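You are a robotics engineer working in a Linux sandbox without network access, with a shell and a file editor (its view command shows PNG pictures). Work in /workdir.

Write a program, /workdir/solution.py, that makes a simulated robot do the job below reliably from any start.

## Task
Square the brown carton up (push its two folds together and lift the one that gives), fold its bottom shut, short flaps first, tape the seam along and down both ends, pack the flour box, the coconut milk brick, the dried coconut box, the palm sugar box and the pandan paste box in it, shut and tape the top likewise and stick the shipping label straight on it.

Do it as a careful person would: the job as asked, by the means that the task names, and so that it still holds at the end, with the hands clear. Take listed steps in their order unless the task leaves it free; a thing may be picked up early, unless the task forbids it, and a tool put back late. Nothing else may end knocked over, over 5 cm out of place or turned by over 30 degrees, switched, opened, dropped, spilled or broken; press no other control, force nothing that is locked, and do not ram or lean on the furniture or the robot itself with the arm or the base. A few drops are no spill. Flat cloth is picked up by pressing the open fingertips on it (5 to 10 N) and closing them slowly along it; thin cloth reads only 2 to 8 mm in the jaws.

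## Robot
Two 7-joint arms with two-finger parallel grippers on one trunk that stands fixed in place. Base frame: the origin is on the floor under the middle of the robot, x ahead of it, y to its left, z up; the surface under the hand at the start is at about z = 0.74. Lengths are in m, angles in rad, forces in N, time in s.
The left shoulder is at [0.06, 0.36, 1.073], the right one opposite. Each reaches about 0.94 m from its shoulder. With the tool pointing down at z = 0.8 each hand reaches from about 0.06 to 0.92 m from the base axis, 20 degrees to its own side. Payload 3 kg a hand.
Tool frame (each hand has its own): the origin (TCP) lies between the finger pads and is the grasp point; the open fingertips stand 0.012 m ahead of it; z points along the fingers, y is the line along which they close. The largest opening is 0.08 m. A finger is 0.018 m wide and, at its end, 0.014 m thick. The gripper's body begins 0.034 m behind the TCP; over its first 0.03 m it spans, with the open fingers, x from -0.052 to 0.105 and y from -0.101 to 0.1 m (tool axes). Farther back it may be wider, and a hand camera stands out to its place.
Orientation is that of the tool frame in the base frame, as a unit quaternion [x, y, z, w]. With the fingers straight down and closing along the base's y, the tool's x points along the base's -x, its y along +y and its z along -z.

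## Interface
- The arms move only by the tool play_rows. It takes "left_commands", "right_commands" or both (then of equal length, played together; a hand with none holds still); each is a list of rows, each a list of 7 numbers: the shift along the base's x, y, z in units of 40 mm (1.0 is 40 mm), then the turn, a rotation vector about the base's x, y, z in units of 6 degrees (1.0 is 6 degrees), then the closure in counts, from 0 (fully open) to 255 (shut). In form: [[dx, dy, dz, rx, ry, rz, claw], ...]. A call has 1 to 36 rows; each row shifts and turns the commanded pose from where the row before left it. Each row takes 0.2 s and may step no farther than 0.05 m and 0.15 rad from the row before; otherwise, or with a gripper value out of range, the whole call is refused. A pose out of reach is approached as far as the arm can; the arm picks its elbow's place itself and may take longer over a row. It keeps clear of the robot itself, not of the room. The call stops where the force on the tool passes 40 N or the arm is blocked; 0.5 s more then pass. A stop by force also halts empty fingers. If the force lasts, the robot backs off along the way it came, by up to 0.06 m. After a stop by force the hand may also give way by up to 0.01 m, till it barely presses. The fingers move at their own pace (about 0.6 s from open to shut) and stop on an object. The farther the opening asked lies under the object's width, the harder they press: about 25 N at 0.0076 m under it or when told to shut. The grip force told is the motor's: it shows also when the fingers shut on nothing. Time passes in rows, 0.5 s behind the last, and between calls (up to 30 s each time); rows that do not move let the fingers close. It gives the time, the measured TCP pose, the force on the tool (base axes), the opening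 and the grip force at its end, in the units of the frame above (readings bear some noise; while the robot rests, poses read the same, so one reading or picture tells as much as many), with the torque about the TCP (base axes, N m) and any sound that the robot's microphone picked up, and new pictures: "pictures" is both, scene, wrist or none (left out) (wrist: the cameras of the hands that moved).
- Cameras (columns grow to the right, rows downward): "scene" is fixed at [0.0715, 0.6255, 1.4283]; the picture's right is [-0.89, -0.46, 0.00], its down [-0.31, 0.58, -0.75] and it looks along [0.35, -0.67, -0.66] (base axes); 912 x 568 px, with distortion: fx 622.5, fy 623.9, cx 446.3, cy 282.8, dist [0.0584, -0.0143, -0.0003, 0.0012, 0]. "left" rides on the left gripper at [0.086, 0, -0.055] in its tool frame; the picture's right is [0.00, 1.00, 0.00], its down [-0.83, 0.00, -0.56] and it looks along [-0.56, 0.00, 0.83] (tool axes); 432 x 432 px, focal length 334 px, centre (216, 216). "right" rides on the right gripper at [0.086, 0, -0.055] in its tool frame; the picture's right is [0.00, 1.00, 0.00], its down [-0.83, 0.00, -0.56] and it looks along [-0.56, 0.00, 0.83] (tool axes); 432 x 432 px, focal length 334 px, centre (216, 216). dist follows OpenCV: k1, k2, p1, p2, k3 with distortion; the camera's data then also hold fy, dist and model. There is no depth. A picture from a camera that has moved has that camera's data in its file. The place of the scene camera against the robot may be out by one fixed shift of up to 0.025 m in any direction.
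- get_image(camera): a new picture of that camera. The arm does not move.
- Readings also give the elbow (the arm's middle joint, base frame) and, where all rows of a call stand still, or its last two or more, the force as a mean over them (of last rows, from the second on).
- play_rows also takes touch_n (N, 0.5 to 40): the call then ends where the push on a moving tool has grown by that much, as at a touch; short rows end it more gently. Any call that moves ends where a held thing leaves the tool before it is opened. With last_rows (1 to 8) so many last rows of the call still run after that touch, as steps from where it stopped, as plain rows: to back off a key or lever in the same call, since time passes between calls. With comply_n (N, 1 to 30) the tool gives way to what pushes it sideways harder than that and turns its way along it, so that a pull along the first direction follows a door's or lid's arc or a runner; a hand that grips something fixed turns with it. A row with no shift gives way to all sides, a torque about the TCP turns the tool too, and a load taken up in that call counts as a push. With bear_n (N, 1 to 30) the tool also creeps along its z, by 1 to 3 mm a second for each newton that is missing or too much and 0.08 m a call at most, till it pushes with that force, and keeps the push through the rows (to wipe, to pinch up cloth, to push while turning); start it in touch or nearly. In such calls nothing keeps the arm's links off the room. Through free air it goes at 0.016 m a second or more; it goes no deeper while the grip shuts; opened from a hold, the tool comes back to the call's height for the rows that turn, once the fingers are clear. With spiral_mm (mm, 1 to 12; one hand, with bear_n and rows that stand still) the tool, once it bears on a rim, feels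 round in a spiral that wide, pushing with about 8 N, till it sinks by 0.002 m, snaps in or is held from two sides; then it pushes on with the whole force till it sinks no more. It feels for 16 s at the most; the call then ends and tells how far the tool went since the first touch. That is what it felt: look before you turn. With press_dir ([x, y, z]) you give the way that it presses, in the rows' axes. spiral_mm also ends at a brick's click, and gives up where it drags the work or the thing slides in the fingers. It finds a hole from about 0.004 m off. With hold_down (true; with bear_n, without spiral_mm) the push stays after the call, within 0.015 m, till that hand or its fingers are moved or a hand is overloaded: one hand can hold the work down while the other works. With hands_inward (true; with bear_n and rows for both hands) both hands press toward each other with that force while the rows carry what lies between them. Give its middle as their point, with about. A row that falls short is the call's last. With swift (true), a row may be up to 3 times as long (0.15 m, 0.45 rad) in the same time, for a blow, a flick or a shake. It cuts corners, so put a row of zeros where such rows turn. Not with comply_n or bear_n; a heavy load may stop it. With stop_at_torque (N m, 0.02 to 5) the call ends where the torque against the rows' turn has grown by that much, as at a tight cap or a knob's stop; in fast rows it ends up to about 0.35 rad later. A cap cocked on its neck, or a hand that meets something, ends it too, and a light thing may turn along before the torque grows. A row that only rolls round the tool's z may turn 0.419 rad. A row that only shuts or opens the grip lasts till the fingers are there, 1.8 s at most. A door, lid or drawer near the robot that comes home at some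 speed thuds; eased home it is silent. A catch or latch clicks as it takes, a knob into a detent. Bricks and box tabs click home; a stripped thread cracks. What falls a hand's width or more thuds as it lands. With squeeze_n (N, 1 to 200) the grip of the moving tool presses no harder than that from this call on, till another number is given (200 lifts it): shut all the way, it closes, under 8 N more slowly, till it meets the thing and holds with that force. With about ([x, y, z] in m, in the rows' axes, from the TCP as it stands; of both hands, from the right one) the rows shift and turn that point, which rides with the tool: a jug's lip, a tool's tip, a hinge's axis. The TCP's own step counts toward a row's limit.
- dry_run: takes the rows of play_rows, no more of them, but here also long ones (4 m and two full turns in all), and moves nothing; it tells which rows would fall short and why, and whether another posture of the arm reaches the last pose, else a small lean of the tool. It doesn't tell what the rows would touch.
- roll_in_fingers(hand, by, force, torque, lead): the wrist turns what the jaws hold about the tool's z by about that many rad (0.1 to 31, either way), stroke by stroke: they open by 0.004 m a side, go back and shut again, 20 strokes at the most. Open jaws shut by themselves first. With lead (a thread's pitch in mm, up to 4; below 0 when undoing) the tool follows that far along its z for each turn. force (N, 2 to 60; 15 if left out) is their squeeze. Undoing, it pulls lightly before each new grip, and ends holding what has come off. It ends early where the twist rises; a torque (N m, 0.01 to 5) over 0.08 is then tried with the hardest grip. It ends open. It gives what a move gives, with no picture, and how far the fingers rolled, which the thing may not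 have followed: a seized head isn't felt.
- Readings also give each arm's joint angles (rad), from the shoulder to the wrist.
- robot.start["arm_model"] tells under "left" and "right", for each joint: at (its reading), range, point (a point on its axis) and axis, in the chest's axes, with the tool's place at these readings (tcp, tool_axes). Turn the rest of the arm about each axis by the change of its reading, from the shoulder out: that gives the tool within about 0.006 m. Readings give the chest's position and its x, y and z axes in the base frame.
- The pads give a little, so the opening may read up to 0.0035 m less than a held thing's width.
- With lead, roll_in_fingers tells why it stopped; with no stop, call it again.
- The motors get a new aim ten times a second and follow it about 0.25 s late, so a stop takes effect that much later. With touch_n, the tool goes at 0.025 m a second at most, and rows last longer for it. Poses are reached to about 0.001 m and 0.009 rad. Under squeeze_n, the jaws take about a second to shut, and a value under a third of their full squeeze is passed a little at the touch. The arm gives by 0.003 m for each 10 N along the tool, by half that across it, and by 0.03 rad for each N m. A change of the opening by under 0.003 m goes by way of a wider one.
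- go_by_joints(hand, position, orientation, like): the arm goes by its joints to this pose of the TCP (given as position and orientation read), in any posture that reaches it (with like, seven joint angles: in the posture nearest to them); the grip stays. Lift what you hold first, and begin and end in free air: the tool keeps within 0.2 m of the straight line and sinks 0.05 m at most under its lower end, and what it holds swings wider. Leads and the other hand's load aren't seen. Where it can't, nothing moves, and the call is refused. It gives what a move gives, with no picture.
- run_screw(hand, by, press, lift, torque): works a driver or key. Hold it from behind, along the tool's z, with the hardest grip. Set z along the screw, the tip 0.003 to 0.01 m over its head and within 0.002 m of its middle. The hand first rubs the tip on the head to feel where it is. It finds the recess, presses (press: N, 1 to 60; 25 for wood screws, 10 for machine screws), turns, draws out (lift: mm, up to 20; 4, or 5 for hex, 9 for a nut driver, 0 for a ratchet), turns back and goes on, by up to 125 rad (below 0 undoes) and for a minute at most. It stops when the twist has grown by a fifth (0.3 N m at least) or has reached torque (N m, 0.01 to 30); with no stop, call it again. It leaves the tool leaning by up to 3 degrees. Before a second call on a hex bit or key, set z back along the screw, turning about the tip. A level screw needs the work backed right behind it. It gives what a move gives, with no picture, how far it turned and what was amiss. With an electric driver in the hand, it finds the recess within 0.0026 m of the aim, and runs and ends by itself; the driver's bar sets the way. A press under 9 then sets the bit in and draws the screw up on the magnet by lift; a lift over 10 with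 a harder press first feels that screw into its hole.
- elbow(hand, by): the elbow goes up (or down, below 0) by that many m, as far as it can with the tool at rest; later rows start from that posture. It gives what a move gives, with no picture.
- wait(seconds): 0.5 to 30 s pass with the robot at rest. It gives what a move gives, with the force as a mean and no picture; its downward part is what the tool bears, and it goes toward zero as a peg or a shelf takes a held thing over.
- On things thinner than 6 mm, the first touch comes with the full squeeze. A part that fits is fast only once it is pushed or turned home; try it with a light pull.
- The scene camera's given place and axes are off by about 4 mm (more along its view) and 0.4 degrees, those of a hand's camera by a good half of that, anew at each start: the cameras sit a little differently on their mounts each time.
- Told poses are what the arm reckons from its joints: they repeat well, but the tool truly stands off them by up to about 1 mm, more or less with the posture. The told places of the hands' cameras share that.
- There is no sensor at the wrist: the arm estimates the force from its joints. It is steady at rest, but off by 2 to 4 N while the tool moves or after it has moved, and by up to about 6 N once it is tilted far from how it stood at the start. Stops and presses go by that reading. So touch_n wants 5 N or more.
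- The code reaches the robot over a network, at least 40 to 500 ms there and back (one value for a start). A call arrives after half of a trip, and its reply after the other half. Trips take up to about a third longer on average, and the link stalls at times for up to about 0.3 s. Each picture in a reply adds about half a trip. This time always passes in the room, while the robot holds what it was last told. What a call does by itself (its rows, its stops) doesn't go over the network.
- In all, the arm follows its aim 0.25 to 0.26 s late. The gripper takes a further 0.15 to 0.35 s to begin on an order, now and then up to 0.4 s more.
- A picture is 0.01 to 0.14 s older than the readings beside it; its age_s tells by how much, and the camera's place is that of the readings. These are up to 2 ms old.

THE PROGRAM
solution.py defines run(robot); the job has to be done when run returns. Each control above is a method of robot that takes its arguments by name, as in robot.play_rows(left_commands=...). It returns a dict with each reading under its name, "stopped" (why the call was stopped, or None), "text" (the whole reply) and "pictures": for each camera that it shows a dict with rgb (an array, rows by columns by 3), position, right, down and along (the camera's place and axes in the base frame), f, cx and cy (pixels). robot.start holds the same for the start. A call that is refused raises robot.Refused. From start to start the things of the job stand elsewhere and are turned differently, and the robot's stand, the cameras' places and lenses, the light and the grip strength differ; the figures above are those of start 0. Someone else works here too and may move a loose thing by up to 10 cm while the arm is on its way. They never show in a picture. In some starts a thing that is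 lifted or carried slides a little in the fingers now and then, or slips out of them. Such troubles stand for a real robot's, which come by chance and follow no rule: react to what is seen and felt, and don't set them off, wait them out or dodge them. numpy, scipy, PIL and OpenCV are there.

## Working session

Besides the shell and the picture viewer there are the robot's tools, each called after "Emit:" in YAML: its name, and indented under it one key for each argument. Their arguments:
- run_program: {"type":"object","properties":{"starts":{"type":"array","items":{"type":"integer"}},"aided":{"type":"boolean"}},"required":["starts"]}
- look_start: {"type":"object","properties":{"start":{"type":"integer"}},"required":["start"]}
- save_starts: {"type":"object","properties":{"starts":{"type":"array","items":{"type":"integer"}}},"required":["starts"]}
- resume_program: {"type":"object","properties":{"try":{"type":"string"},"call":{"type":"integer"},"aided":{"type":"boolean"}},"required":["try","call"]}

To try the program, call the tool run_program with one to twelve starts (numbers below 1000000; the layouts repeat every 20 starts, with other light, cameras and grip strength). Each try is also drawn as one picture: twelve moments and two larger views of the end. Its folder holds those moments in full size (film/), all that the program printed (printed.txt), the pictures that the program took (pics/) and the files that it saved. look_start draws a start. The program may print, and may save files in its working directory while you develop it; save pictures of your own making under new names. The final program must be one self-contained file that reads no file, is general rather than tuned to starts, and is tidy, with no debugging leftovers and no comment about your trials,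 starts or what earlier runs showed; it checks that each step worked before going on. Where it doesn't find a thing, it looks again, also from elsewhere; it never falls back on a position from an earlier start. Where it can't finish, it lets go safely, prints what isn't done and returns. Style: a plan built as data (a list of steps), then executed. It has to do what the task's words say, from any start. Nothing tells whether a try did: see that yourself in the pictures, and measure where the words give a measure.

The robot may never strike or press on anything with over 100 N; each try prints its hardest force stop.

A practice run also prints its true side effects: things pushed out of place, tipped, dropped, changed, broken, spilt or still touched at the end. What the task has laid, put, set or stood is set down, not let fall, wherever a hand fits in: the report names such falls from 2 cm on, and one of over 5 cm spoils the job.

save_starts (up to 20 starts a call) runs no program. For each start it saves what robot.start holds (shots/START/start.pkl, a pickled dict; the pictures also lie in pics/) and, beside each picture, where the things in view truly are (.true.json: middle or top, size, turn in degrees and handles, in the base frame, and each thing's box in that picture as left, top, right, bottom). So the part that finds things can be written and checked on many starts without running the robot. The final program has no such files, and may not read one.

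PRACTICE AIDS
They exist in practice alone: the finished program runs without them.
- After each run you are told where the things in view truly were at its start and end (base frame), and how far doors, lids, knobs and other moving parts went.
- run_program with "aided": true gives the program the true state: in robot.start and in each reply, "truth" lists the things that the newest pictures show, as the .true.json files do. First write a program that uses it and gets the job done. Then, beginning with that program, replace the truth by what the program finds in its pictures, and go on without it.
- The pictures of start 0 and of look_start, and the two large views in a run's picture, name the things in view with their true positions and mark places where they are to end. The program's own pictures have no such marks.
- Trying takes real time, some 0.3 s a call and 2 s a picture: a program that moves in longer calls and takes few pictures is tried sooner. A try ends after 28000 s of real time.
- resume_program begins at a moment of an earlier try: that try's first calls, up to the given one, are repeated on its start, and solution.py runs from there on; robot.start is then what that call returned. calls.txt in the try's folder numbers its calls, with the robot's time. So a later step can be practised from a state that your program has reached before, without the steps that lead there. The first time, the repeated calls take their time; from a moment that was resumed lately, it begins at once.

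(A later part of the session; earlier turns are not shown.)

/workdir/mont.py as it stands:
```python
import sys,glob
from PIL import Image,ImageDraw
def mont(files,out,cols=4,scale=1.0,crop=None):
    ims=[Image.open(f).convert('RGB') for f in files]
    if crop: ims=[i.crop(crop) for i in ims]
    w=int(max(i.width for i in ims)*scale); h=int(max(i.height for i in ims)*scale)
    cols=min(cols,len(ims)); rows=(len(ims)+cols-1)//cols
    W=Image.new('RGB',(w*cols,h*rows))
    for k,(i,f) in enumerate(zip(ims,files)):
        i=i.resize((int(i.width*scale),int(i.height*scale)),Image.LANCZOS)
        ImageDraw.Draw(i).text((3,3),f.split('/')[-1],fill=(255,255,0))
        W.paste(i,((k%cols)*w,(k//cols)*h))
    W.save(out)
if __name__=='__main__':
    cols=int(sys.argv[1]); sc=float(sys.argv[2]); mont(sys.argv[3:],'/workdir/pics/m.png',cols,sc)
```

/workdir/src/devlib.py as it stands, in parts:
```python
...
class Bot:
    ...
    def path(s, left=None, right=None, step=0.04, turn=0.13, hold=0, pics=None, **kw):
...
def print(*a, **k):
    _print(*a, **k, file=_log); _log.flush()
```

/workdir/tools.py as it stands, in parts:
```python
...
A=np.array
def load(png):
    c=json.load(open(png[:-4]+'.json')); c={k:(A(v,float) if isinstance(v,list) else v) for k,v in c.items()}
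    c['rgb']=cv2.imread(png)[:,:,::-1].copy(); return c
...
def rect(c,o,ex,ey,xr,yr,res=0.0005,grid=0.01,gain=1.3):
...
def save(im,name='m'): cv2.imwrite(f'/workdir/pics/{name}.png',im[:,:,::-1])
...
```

Emit:
run_program:
  starts: [4]

```text
start 4: the program ran to its end; ended at 28 s after 14 calls; force stops 0; side effects: none; picture: runs/012_start4/film.png
truly, at the start (base frame, m): brown carton middle [0.518, -0.103, 0.742], turned -90.0 degrees; flour box middle [0.556, 0.106, 0.76], turned 20.0 degrees; brown carton inside top [0.473, -0.103, 0.828], turned -90.0 degrees; coconut milk brick middle [0.492, 0.274, 0.758], turned -14.0 degrees; dried coconut box middle [0.75, 0.028, 0.759], turned -112.0 degrees; palm sugar box middle [0.741, -0.165, 0.757], turned 2.0 degrees; pandan paste box middle [0.663, 0.21, 0.757], turned -151.0 degrees; shipping label middle [0.79, 0.185, 0.815], turned -59.0 degrees; wooden pusher middle [0.603, 0.325, 0.781], turned -90.0 degrees; brown carton back top flap middle [0.612, -0.273, 0.752], turned to 0.0 degrees (shut 90.0, open 0.0); brown carton front top flap middle [0.612, -0.103, 0.742], turned to 0.0 degrees (shut 90.0, open 0.0); brown carton back wall middle [0.518, -0.273, 0.752], turned to 178.0 degrees (shut 90.0, open 0.0); brown carton left top flap middle [0.608, -0.068, 0.749], turned to 0.0 degrees (shut 90.0, open 0.0); crank handle middle [0.49, 0.376, 0.753], turned 0.0 degrees; carton leaflet middle [0.932, -0.185, 0.873], turned -90.0 degrees; brown carton left wall middle [0.518, -0.068, 0.749], turned to 2.0 degrees (shut 90.0, open 0.0)
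truly, at the end (base frame, m): brown carton middle [0.518, -0.103, 0.742], turned -90.0 degrees; flour box middle [0.556, 0.106, 0.76], turned 20.0 degrees; brown carton inside top [0.473, -0.103, 0.828], turned -90.0 degrees; coconut milk brick middle [0.492, 0.274, 0.758], turned -14.0 degrees; dried coconut box middle [0.75, 0.028, 0.759], turned -112.0 degrees; palm sugar box middle [0.741, -0.165, 0.757], turned 2.0 degrees; pandan paste box middle [0.663, 0.21, 0.757], turned -151.0 degrees; shipping label middle [0.79, 0.185, 0.815], turned -59.0 degrees; brown carton front bottom flap middle [0.424, -0.103, 0.742], turned to 0.0 degrees (shut 90.0, open 0.0); brown carton left bottom flap middle [0.428, -0.068, 0.749], turned to 0.0 degrees (shut 90.0, open 0.0); brown carton back bottom flap middle [0.424, -0.273, 0.752], turned to 0.0 degrees (shut 90.0, open 0.0); brown carton left wall middle [0.518, -0.068, 0.749], turned to 2.0 degrees (shut 90.0, open 0.0); brown carton back wall middle [0.518, -0.273, 0.752], turned to 178.0 degrees (shut 90.0, open 0.0); brown carton right bottom flap middle [0.428, -0.308, 0.745], turned to -0.0 degrees (shut 90.0, open 0.0); brown carton right wall middle [0.518, -0.309, 0.745], turned to 2.0 degrees (shut 90.0, open 0.0); brown carton front top flap middle [0.612, -0.103, 0.742], turned to 0.0 degrees (shut 90.0, open 0.0)
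truly, parts that move: brown carton back top flap turns from 90 (shut) to 0 (open) degrees: 0 at the start, 0 to 0 on the way, 0 at the end; brown carton front top flap turns from 90 (shut) to 0 (open) degrees: 0 at the start, 0 to 0 on the way, 0 at the end; brown carton back wall turns from 90 (shut) to 0 (open) degrees: 178 at the start, 178 to 178 on the way, 178 at the end; brown carton left top flap turns from 90 (shut) to 0 (open) degrees: 0 at the start, 0 to 0 on the way, 0 at the end; brown carton left wall turns from 90 (shut) to 0 (open) degrees: 2 at the start, 2 to 2 on the way, 2 at the end; brown carton back bottom flap turns from 90 (shut) to 0 (open) degrees: 0 at the start, 0 to 0 on the way, 0 at the end; brown carton front bottom flap turns from 90 (shut) to 0 (open) degrees: 0 at the start, 0 to 0 on the way, 0 at the end; brown carton left bottom flap turns from 90 (shut) to 0 (open) degrees: 0 at the start, 0 to 0 on the way, 0 at the end
```

```bash
cd /workdir; ./lg | cut -c1-150; ls runs/012*/pics/*left.png
```

```text
[look] t=7.0 | L 430 4 992 e -1 -1 -1 0.4d F 1.0 -0.8 1.2 w 80.0 | R 450 -200 980 e -0 0 0 0.0d F -0.2 0.8 -1.2 w 80.0
[look] t=9.3 | L 429 -73 984 e -1 -1 -1 0.2d F 1.6 0.9 0.5 w 80.0 | R 450 -201 980 e 0 -1 0 0.0d F -0.8 0.6 -0.1 w 80.0
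[r] t=13.1 | L 429 -73 984 e -1 -1 -1 0.2d F 1.4 -0.1 0.4 w 80.0 | R 450 -200 980 e -0 -0 0 0.1d F 0.0 1.3 -0.8 w 80.0
[r] t=15.2 | L 430 -73 984 e -1 -1 -1 0.2d F 1.1 0.4 0.7 w 80.0 | R 450 -259 980 e -0 1 0 0.2d F -1.1 2.2 -2.2 w 80.0
[look] t=20.9 | L 446 -161 942 e -1 -1 -1 0.2d F 0.1 -0.1 0.6 w 80.0 | R 450 -200 980 e 0 -0 0 0.3d F 0.0 -0.3 -0.7 w 0.0
[r] t=24.7 | L 446 -161 942 e -1 -0 -1 0.2d F 1.1 -0.6 0.6 w 80.0 | R 450 -200 980 e 0 -0 0 0.2d F 0.0 -0.2 -0.2 w 17.0
[r] t=27.1 | L 446 -161 941 e -1 -1 -1 0.2d F 1.7 -0.1 0.7 w 80.0 | R 449 -350 980 e -1 -0 0 0.3d F -0.4 1.7 0.6 w 17.0
runs/012_start4/pics/000_left.png
runs/012_start4/pics/002_left.png
runs/012_start4/pics/004_left.png
runs/012_start4/pics/005_left.png
runs/012_start4/pics/008_left.png
runs/012_start4/pics/010_left.png
runs/012_start4/pics/013_left.png
runs/012_start4/pics/016_left.png
runs/012_start4/pics/018_left.png
```

```bash
cd /workdir; ls; cat src/devlib.py; cat tools.py; cat exp/a5.py
```

```text
__pycache__
exp
lg
mk.sh
mont.py
pics
runs
shots
solution.py
src
start0
tools.py
import math, pickle, json
import numpy as np
import cv2
from scipy.spatial.transform import Rotation as Rot

A = np.array
DOWN = A([[-1., 0, 0], [0, 1, 0], [0, 0, -1]])
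def rx(d): return Rot.from_euler('x', d, degrees=True).as_matrix()
def ry(d): return Rot.from_euler('y', d, degrees=True).as_matrix()
def rz(d): return Rot.from_euler('z', d, degrees=True).as_matrix()
def unit(v):
    v = A(v, float); return v / np.linalg.norm(v)
def frame(z, y):
    z = unit(z); y = A(y, float); y = unit(y - z * (y @ z))
    return np.column_stack([np.cross(y, z), y, z])
CAM_P = A([0.086, 0, -0.055])
CAM_R = np.column_stack([[0, 1, 0], [-0.828, 0, -0.5607], [-0.5607, 0, 0.828]])
def cam_pose(eye, target, right=(0, 1, 0)):
    al = unit(A(target) - A(eye)); r = A(right, float); r = unit(r - al * (r @ al))
    C = np.column_stack([r, np.cross(al, r), al]); R = C @ CAM_R.T
    R = Rot.from_matrix(R).as_matrix()
    return A(eye) - R @ CAM_P, R

class Bot:
    def __init__(s, robot):
        s.r = robot; s.last = robot.start; s.n = 0
        s.p = {}; s.R = {}; s.c = {}
        for h in ('left', 'right'):
            s.sync(h); w = s.last[h + '_gripper_width']
            s.c[h] = 255 if s.last[h + '_finger_force'] > 3 else int(round(np.clip(255 * (1 - w / 0.08), 0, 255)))
    def sync(s, h):
        s.p[h] = s.pos(h); s.R[h] = s.rot(h)
    def pos(s, h): return A(s.last[h + '_position'], float)
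    def rot(s, h): return Rot.from_quat(s.last[h + '_orientation']).as_matrix()
    def force(s, h): return A(s.last[h + '_ft_force'], float)
    def rows(s, paths, step, turn, claws, hold):
        hands = list(paths); n_pts = len(paths[hands[0]])
        out = {h: [] for h in hands}; cur = {h: (s.p[h], s.R[h]) for h in hands}
        for k in range(n_pts):
            seg = {}; n = 1
            for h in hands:
                w = paths[h][k]; p = cur[h][0] if w[0] is None else A(w[0], float); R = cur[h][1] if w[1] is None else w[1]
                d = p - cur[h][0]; rv = Rot.from_matrix(R @ cur[h][1].T).as_rotvec()
                n = max(n, math.ceil(np.linalg.norm(d) / step - 1e-6), math.ceil(np.linalg.norm(rv) / turn - 1e-6))
                seg[h] = (d, rv); cur[h] = (p, R)
                if len(w) > 2: claws[h] = w[2]
            for h in hands:
                d, rv = seg[h]
                out[h] += [[*map(float, d / n / 0.04), *map(float, np.degrees(rv) / n / 6), int(claws[h])]] * n
        for h in hands: out[h] += [[0., 0, 0, 0, 0, 0, int(claws[h])]] * hold
        return out, cur
    def path(s, left=None, right=None, step=0.04, turn=0.13, hold=0, pics=None, **kw):
        paths = {h: v for h, v in (('left', left), ('right', right)) if v is not None}
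        claws = {h: s.c[h] for h in paths}
        out, cur = s.rows(paths, step, turn, claws, hold)
        n = len(next(iter(out.values())))
        for i in range(0, n, 36):
            a = {h + '_commands': out[h][i:i + 36] for h in out}
            if pics and i + 36 >= n: a['pictures'] = pics
            s.last = s.r.play_rows(**a, **kw)
            if s.last['stopped']: break
        for h in paths:
            s.c[h] = claws[h]
            if s.last['stopped'] or kw.get('comply_n') or kw.get('bear_n'): s.sync(h)
            else: s.p[h], s.R[h] = cur[h]
        if s.last['stopped']: print('STOPPED', s.last['stopped'])
        return s.last
    def go(s, h, p=None, R=None, c=None, **kw):
        return s.path(**{h: [(p, R) if c is None else (p, R, c)]}, **kw)
    def by(s, h, d, **kw): return s.go(h, s.p[h] + A(d), **kw)
    def grip(s, h, c, **kw): return s.go(h, None, None, c, **kw)
    def pic(s, cam):
        r = s.r.get_image(camera=cam)
        if 'left_position' in r: s.last = r
        return r['pictures'][cam]
    def show(s, tag=''):
        o = f"[{tag}] t={s.last.get('clock')}"
        for h in ('left', 'right'):
            e = np.degrees(Rot.from_matrix(s.rot(h) @ s.R[h].T).magnitude())
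            f3 = lambda v, n: " ".join(f"{x:.{n}f}" for x in v); o += f" | {h[0].upper()} {f3(s.pos(h)*1000,0)} e {f3((s.pos(h)-s.p[h])*1000,0)} {e:.1f}d F {f3(s.force(h),1)} w {s.last[h+chr(95)+'gripper_width']*1000:.1f}"
        print(o)
    def truth(s, *keys):
        for t in s.last.get('truth', []) if isinstance(s.last.get('truth'), list) else s.last.get('truth', {}).get('things', []):
            if any(k in t['name'] for k in keys): print('    ', {k: v for k, v in t.items() if k != 'box'})
    def T(s, name):
        l = [t for t in s.last['truth'] if t['name'] == name]
        return l[0] if l else None
    def carton(s, tag=''):
        o = f'   {tag} '
        for t in s.last.get('truth', []):
            if t['name'] == 'brown carton': o += f"C{t['centre']} yaw {t['yaw']} tilt {t['tilt']} z{t['foot_top_z']} "
        for t in sorted(s.last.get('truth', []), key=lambda t: t['name']):
            if 'carton' in t['name'] and 'now' in t: o += f" {t['name'][13:].replace(' flap','').replace('bottom','bot')}={t['now']}"
        print(o)
def Rax(ax, deg): return Rot.from_rotvec(unit(ax) * np.radians(deg)).as_matrix()
UP = A([0, 0, 1.])
_log = open('log.txt', 'w')
_print = print
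def print(*a, **k):
    _print(*a, **k, file=_log); _log.flush()
import json, numpy as np, cv2
from scipy.spatial.transform import Rotation as Rot
A=np.array
def load(png):
    c=json.load(open(png[:-4]+'.json')); c={k:(A(v,float) if isinstance(v,list) else v) for k,v in c.items()}
    c['rgb']=cv2.imread(png)[:,:,::-1].copy(); return c
def proj(c,P):
    d=A(P,float)-c['position']; x=d@c['right']; y=d@c['down']; z=d@c['along']
    z=np.where(z>1e-3,z,np.nan); x=x/z; y=y/z
    if 'dist' in c:
        k1,k2,p1,p2,k3=c['dist']; r2=x*x+y*y; s=1+k1*r2+k2*r2*r2+k3*r2**3
        x,y=x*s+2*p1*x*y+p2*(r2+2*x*x), y*s+p1*(r2+2*y*y)+2*p2*x*y
    return np.stack([c['cx']+c['f']*x, c['cy']+c.get('fy',c['f'])*y],-1)
def ray(c,uv):
    u=(uv[0]-c['cx'])/c['f']; v=(uv[1]-c['cy'])/c.get('fy',c['f'])
    if 'dist' in c:
        u,v=cv2.undistortPoints(A([[[u,v]]]),np.eye(3),c['dist'])[0,0]
    d=c['along']+u*c['right']+v*c['down']; return d/np.linalg.norm(d)
def onz(c,uv,z):
    d=ray(c,uv); return c['position']+d*(z-c['position'][2])/d[2]
def tri(obs):
    M=np.zeros((3,3)); b=np.zeros(3)
    for c,uv in obs:
        d=ray(c,uv); Q=np.eye(3)-np.outer(d,d); M+=Q; b+=Q@c['position']
    return np.linalg.solve(M,b)
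def rect(c,o,ex,ey,xr,yr,res=0.0005,grid=0.01,gain=1.3):
    xs=np.arange(xr[0],xr[1],res); ys=np.arange(yr[1],yr[0],-res)
    P=A(o)+xs[None,:,None]*A(ex)+ys[:,None,None]*A(ey)
    uv=np.nan_to_num(proj(c,P)-0.5,nan=-10).astype(np.float32)
    im=cv2.remap(c['rgb'],uv[...,0],uv[...,1],cv2.INTER_CUBIC); im=np.clip(im.astype(float)*gain,0,255).astype(np.uint8)
    if grid:
        ov=im.copy()
        for x in np.arange(np.ceil(xr[0]/grid),xr[1]/grid)*grid:
            u=int(round((x-xr[0])/res)); cv2.line(ov,(u,0),(u,im.shape[0]),(0,255,255),1); cv2.putText(im,f'{x*1000:.0f}',(u+1,10),0,0.33,(255,255,0),1)
        for y in np.arange(np.ceil(yr[0]/grid),yr[1]/grid)*grid:
            v=int(round((yr[1]-y)/res)); cv2.line(ov,(0,v),(im.shape[1],v),(0,255,255),1); cv2.putText(im,f'{y*1000:.0f}',(1,v-1),0,0.33,(255,255,0),1)
        im=cv2.addWeighted(im,0.8,ov,0.2,0)
    return im
def save(im,name='m'): cv2.imwrite(f'/workdir/pics/{name}.png',im[:,:,::-1])
def rz(d): return Rot.from_euler('z',d,degrees=True).as_matrix()
def run(robot):
    b = Bot(robot)
    t = b.T('brown carton'); c = A(t['centre']); c[2] = 0.74; yaw = t['yaw']
    u = rz(yaw) @ A([1,0,0]); v = np.cross(UP, u)
    P = lambda s, z, w=0: c + u*s + UP*z + v*w
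    sd = lambda a: np.sin(np.radians(a)); cd = lambda a: np.cos(np.radians(a))
    zl = u*sd(8) - UP*cd(8)
    RL = frame(zl, v); RR = frame(zl, v)
    pL = P(-0.12-0.013, 0.003) - zl*0.012
    pR = P(0.29+0.009+0.006, 0.005) - zl*0.012
    b.path(left=[(pL+UP*0.12, RL, 110)], right=[(pR+UP*0.12, RR, 110)])
    b.path(left=[(pL+UP*0.01, RL)], right=[(pR+UP*0.01, RR)], step=0.03)
    b.path(left=[(pL, RL)], right=[(pR, RR)], step=0.004, hold=1)
    b.by('right', -u*0.03, step=0.002, touch_n=7)
    p0 = b.p['right'].copy()
    b.by('right', -u*0.005, step=0.002)
    b.by('right', UP*0.012, step=0.003)
    b.by('right', -u*0.012, step=0.002, hold=2)
    K = A([0.009, 0, 0.006]); k0 = p0 + RR @ K
    KL = A([-0.009, 0, 0.012]); l0 = pL + RL @ KL
    sh = lambda a: np.interp(a, [30, 90], [0, 0.13])
    def pose(a, off=0.003, dz=0):
        t = np.interp(a, [10, 60, 120], [-8, -5, 0])
        R = frame(-u*sd(t) - UP*cd(t), v)
        k = k0 - u*off + u*(sh(a) + 0.17*(cd(a)-cd(2))) + UP*(0.17*(sd(a)-sd(2)) + dz)
        return k - R @ K, R
    def lpose(a):
        t = np.interp(a, [10, 50], [8, 20]); R = frame(u*sd(t) - UP*cd(t), v)
        back = max(0, 0.028 - 0.064*cd(a)/sd(a))
        return l0 + UP*0.018*(sd(t)-sd(8)) + u*(sh(a)-back) - R @ KL, R
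    def sweep(a0, a1, pics=None):
        n = max(2, int(abs(a1-a0)/3)); aa = np.linspace(a0, a1, n+1)[1:]
        b.path(right=[pose(a) for a in aa], left=[lpose(a) for a in aa], hold=3, pics=pics); b.show(a1); b.carton()
    sweep(10, 90, 'scene'); sweep(90, 112, 'scene')
    for k in range(2): b.last = robot.wait(seconds=30); b.show('wait'); b.carton()
    def back(a0, a1):
        aa = np.arange(a0, a1-1, -3)
        b.path(right=[(pose(a)[0] + u*(0.13-sh(a)), pose(a)[1]) for a in aa], hold=3, pics='scene'); b.show(a1); b.carton()
    back(112, 80); back(80, 60); back(60, 45)
    b.last = robot.wait(seconds=20); b.show('wait'); b.carton()
```

```bash
cd /workdir; ls runs/012_start4/pics; python3 mont.py 4 1 runs/012_start4/pics/{002,004,005,008,010,013,016,018}_left.png
```

```text
000_left.json
000_left.png
000_right.json
000_right.png
000_scene.json
000_scene.png
002_left.json
002_left.png
004_left.json
004_left.png
005_left.json
005_left.png
008_left.json
008_left.png
010_left.json
010_left.png
013_left.json
013_left.png
016_left.json
016_left.png
018_left.json
018_left.png
```

View /workdir/pics/m.png

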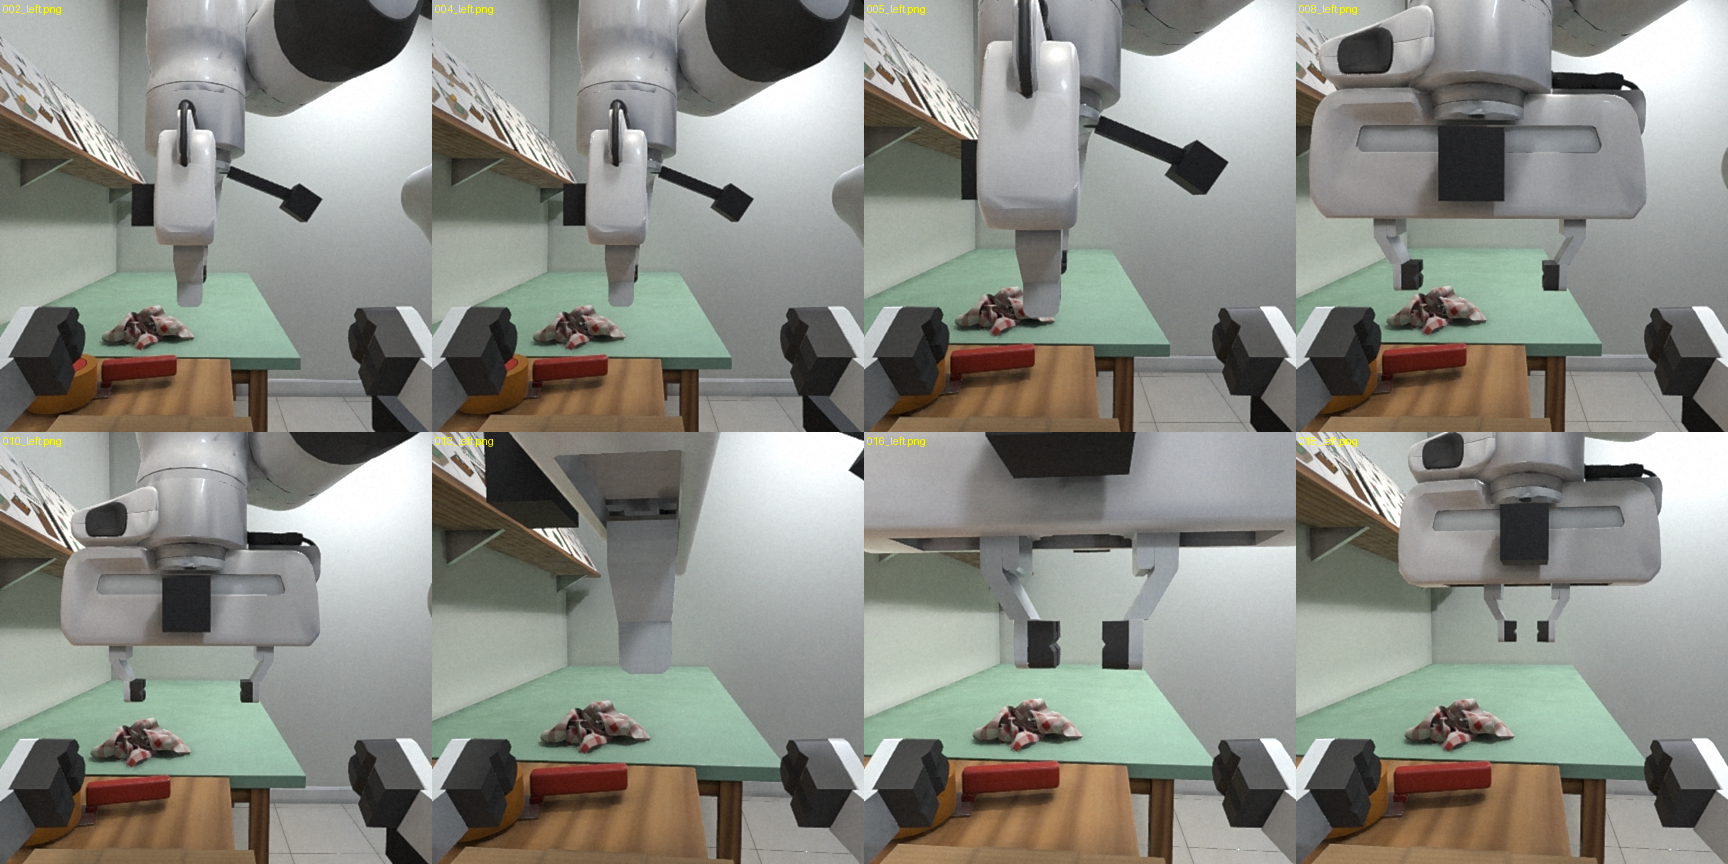

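```bash
cd /workdir; cat exp/e3.py; cat > /tmp/r.py <<'E'
import sys; sys.path.insert(0,'/workdir')
from tools import *
c=load('runs/012_start4/pics/005_left.png')
o=A([0.45,-0.2,0.98])
a=rect(c,o,[-1,0,0],[0,0,1],(-0.08,0.14),(-0.03,0.2),res=0.0003,grid=0.02,gain=1.1)
c=load('runs/012_start4/pics/010_left.png')
b=rect(c,A([0.45,-0.26,0.98]),[-1,0,0],[0,0,1],(-0.13,0.13),(-0.03,0.2),res=0.0003,grid=0.02,gain=1.1)
save(np.hstack([a,b]))
E
python3 /tmp/r.py
```

```text
def run(robot):
    b = Bot(robot)
    def look(h, eye, tgt, right=(0,1,0)):
        p, R = cam_pose(eye, tgt, right)
        r = b.go(h, p, R, pics='wrist'); b.show('look')
    P0 = A([0.45,-0.2,0.98])
    b.go('right', P0, DOWN)
    look('left', [0.43,0.10,1.03], P0+[-0.02,0,0.06], (-1,0,0)); b.pic('left')
    look('left', [0.43,0.02,1.03], P0+[-0.02,0,0.04], (-1,0,0))
    b.go('right', P0, rz(90)@DOWN); b.show('r'); b.pic('left')
    b.go('right', P0+[0,-0.06,0], rz(90)@DOWN); b.show('r'); b.pic('left')
    b.go('right', P0, DOWN, 255)
    look('left', [0.44,-0.07,0.99], P0+[-0.0,0,0.0], (-1,0,0))
    b.go('right', P0, rz(90)@DOWN, 200); b.show('r'); b.pic('left')
    b.go('right', P0+[0,-0.15,0], rz(90)@DOWN, 200); b.show('r'); b.pic('left')
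```

View /workdir/pics/m.png

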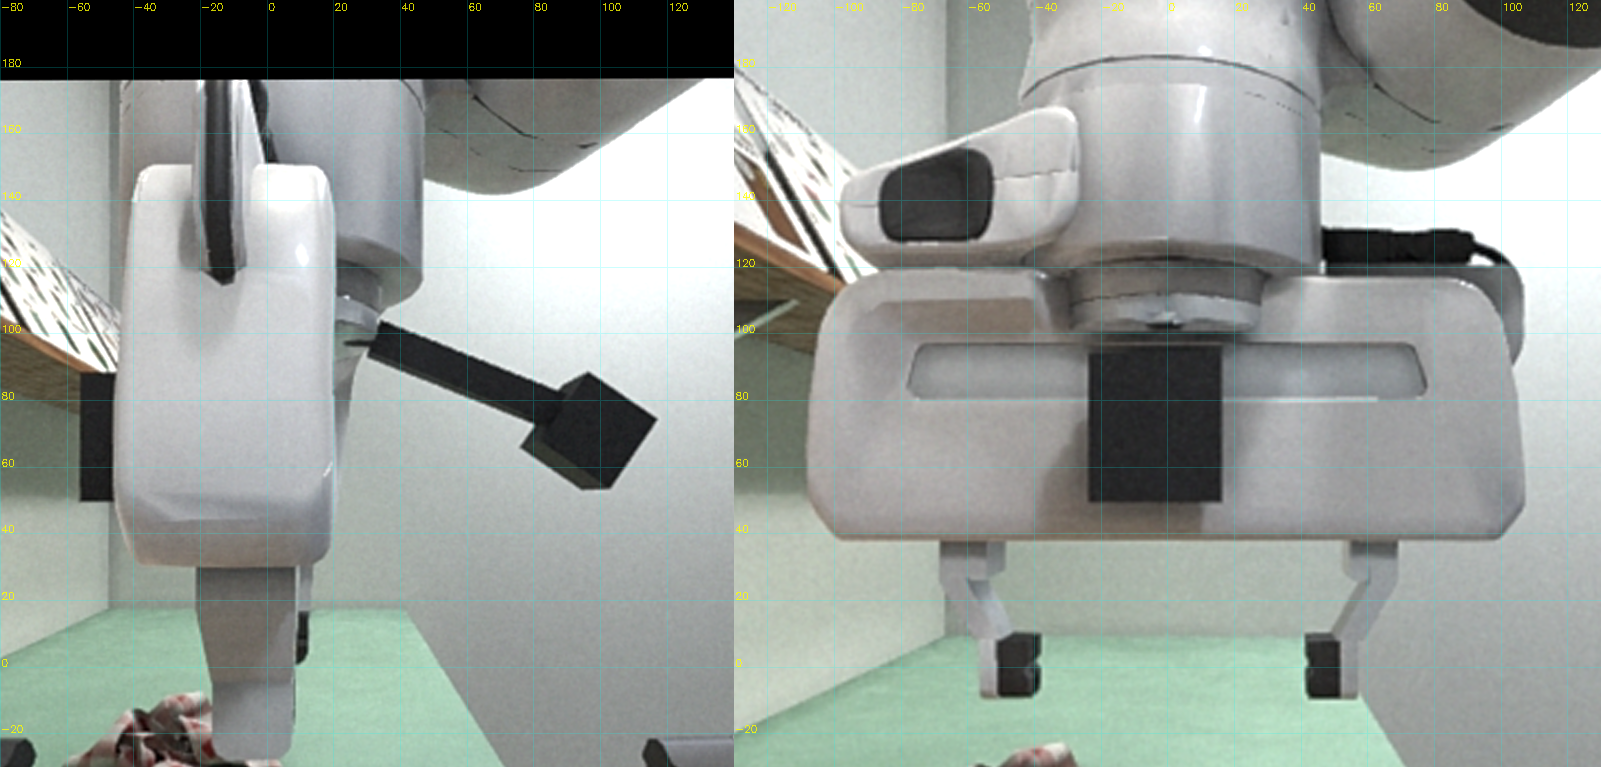

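```bash
cd /workdir
python3 - <<'E'
import pickle,numpy as np
s=pickle.load(open('shots/4/start.pkl','rb'))
print(s.keys())
m=s['arm_model']
for h in m: print(h,m[h])
import json
t=json.load(open([f for f in __import__('glob').glob('shots/4/pics/*scene*.true.json')][0]))
for x in (t if isinstance(t,list) else t.get('things',t)): print({k:v for k,v in x.items() if k!='box'})
E
cat exp/e2.py
```

```text
dict_keys(['stopped', 'text', 'clock', 'left_position', 'left_orientation', 'left_ft_force', 'left_moment', 'left_gripper_width', 'left_finger_force', 'left_joint angles', 'left_elbow', 'right_position', 'right_orientation', 'right_ft_force', 'right_moment', 'right_gripper_width', 'right_finger_force', 'right_joint angles', 'right_elbow', 'chest position', 'chest axes', 'pictures', 'arm_model'])
left {'at': [0.06842, 0.01571, -0.00192, 2.11778, -0.00175, 1.00636, 0.06597], 'range': [[-2.86234, 2.86234], [-1.72788, 1.72788], [-2.86234, 2.86234], [0.10472, 3.03687], [-2.86234, 2.86234], [-0.57596, 3.12414], [-3.64774, 2.07694]], 'point': [[0.06, 0.36, 0.0], [0.06, 0.36, 0.0], [0.0649, 0.3597, 0.316], [0.1472, 0.3542, 0.3147], [0.5152, 0.3296, 0.1796], [0.5152, 0.3296, 0.1796], [0.6033, 0.3238, 0.0728]], 'axis': [[0.0, 0.0, -1.0], [0.0684, 0.9977, 0.0], [-0.0156, 0.0011, -0.9999], [0.0666, 0.9978, 0.0], [-0.844, 0.0563, 0.5334], [0.0675, 0.9977, 0.0015], [-0.0019, -0.0013, 1.0]], 'slides': [False, False, False, False, False, False, False], 'tcp': [0.6034, 0.324, -0.0272], 'tool_axes': [[-1.0, 0.0015, -0.0019], [0.0015, 1.0, 0.0013], [0.0019, 0.0013, -1.0]]}
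right {'at': [0.1583, 0.23353, 0.08063, 1.89124, -0.02286, 1.01805, 0.24888], 'range': [[-2.86234, 2.86234], [-1.72788, 1.72788], [-2.86234, 2.86234], [0.10472, 3.03687], [-2.86234, 2.86234], [-0.57596, 3.12414], [-3.64774, 2.07694]], 'point': [[0.06, -0.36, 0.0], [0.06, -0.36, 0.0], [0.1322, -0.3485, 0.3074], [0.2102, -0.3293, 0.2884], [0.5693, -0.2401, 0.1568], [0.5693, -0.2401, 0.1568], [0.6546, -0.2185, 0.0497]], 'axis': [[0.0, 0.0, 1.0], [-0.1577, 0.9875, 0.0], [0.2286, 0.0365, 0.9728], [-0.2345, 0.9719, 0.0186], [0.8247, 0.2091, -0.5255], [-0.2462, 0.9692, -0.0008], [-0.0003, -0.0009, -1.0]], 'slides': [False, False, False, False, False, False, False], 'tcp': [0.6545, -0.2186, -0.0503], 'tool_axes': [[-1.0, 0.0001, 0.0003], [0.0001, 1.0, -0.0009], [-0.0003, -0.0009, -1.0]]}
{'name': 'brown carton', 'centre': [0.518, -0.103, 0.742], 'size': [0.24, 0.101, 0.004], 'yaw': -90.0, 'tilt': 0, 'foot_top_z': [0.74, 0.743]}
{'name': 'flour box', 'centre': [0.556, 0.106, 0.76], 'size': [0.12, 0.055, 0.04], 'yaw': 20.0, 'tilt': 0, 'foot_top_z': [0.74, 0.78]}
{'name': 'brown carton inside', 'top': [0.473, -0.103, 0.828], 'size': [0.228, 0.158], 'yaw': -90.0}
{'name': 'coconut milk brick', 'centre': [0.492, 0.274, 0.758], 'size': [0.08, 0.05, 0.036], 'yaw': -14.0, 'tilt': 0, 'foot_top_z': [0.74, 0.776]}
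{'name': 'dried coconut box', 'centre': [0.75, 0.028, 0.759], 'size': [0.1, 0.055, 0.038], 'yaw': -112.0, 'tilt': 0, 'foot_top_z': [0.74, 0.778]}
{'name': 'palm sugar box', 'centre': [0.741, -0.165, 0.757], 'size': [0.07, 0.052, 0.034], 'yaw': 2.0, 'tilt': 0, 'foot_top_z': [0.74, 0.774]}
{'name': 'pandan paste box', 'centre': [0.663, 0.21, 0.757], 'size': [0.085, 0.034, 0.034], 'yaw': -151.0, 'tilt': 0, 'foot_top_z': [0.74, 0.774]}
{'name': 'shipping label', 'centre': [0.79, 0.185, 0.815], 'size': [0.076, 0.114, 0.0], 'yaw': -59.0, 'tilt': 0, 'foot_top_z': [0.814, 0.816]}
{'name': 'wooden pusher', 'centre': [0.603, 0.325, 0.781], 'size': [0.068, 0.058, 0.082], 'yaw': -90.0, 'tilt': 0, 'foot_top_z': [0.74, 0.822]}
{'name': 'brown carton back top flap', 'centre': [0.612, -0.273, 0.752], 'handles': [[0.647, -0.273, 0.752]], 'moves': 'turns', 'axis': [0.0, 1.0, 0.0], 'pivot': [0.569, -0.273, 0.752], 'now': 0.0, 'shut_open': [90.0, 0.0]}
{'name': 'brown carton front top flap', 'centre': [0.612, -0.103, 0.742], 'handles': [[0.647, -0.103, 0.742]], 'moves': 'turns', 'axis': [0.0, -1.0, 0.0], 'pivot': [0.569, -0.103, 0.742], 'now': 0.0, 'shut_open': [90.0, 0.0]}
{'name': 'brown carton back wall', 'centre': [0.518, -0.273, 0.752], 'moves': 'turns', 'axis': [-1.0, 0.0, 0.0], 'pivot': [0.518, -0.393, 0.75], 'now': 178.0, 'shut_open': [90.0, 0.0]}
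{'name': 'brown carton left top flap', 'centre': [0.608, -0.068, 0.749], 'handles': [[0.643, -0.068, 0.749]], 'moves': 'turns', 'axis': [0.0, 1.0, -0.03], 'pivot': [0.565, -0.068, 0.749], 'now': 0.0, 'shut_open': [90.0, 0.0]}
{'name': 'crank handle', 'centre': [0.49, 0.376, 0.753], 'size': [0.081, 0.027, 0.069], 'yaw': 0.0, 'tilt': 88, 'foot_top_z': [0.735, 0.77]}
{'name': 'carton leaflet', 'centre': [0.932, -0.185, 0.873], 'size': [0.42, 0.193, 0.265], 'yaw': -90.0, 'tilt': 0, 'foot_top_z': [0.74, 1.005]}
{'name': 'brown carton left wall', 'centre': [0.518, -0.068, 0.749], 'moves': 'turns', 'axis': [-1.0, 0.0, 0.0], 'pivot': [0.518, -0.153, 0.75], 'now': 2.0, 'shut_open': [90.0, 0.0]}
def T(robot_or_last, name):
    return [t for t in robot_or_last['truth'] if t['name']==name][0]
def run(robot):
    b = Bot(robot)
    def look(h, eye, tgt, right=(0,1,0)):
        p, R = cam_pose(eye, tgt, right)
        r = b.go(h, p, R, pics='wrist'); b.show('look')
        return r
    g = T(robot.start, 'red tape gun'); hp = A(g['handles'][0]); yaw = g['yaw']
    b.go('right', [0.42,-0.35,1.0], DOWN)
    look('left', [0.38,0.3,1.25], [0.8,0.3,1.15])
    look('left', [0.38,0.2,1.1], [0.8,0.2,1.1])
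    r = robot.dry_run(left_commands=[[0,0,-5,0,0,0,0],[20,0,0,0,0,0,0]]); print(r['text']); print(list(r))
    b.go('left', [0.45,0.3,1.05], DOWN)
    R = rz(yaw) @ DOWN
    p = hp + rz(yaw) @ A([0.02,0,0])
    b.go('right', p + [0,0,0.12], R, pics='wrist')
    b.go('right', p, R, step=0.02, pics='wrist'); b.show('at')
    b.grip('right', 255, pics='wrist'); b.show('grip')
    b.by('right', [0,0,0.15], step=0.02, hold=3, pics='both'); b.show('lift'); b.truth('gun'); print(b.last['right_moment'])
    b.go('right', [0.35,-0.2,0.95], DOWN, hold=3, pics='both'); b.show('mid'); b.truth('gun')
    b.go('right', [0.40,-0.15,0.93], rz(60)@DOWN, hold=3, pics='both'); b.show('mid'); b.truth('gun')
    c = A([0.40,-0.15,0.93]) + rz(60) @ A([0.2,0.0,0])
    look('left', c + [-0.03,0.03,0.2], c, (0,1,0))
    look('left', c + [-0.0,0.03,0.15], c+[0.0,0.0,0], (0,1,0))
    look('left', c + [-0.03,0.10,0.15], c, (-0.5,1,0))
    look('left', c + [-0.03,0.14,0.10], c, (-1,0.5,0))
    look('left', c + [-0.0,0.16,0.04], c, (-1,0.0,0))
    b.pic('scene')
```

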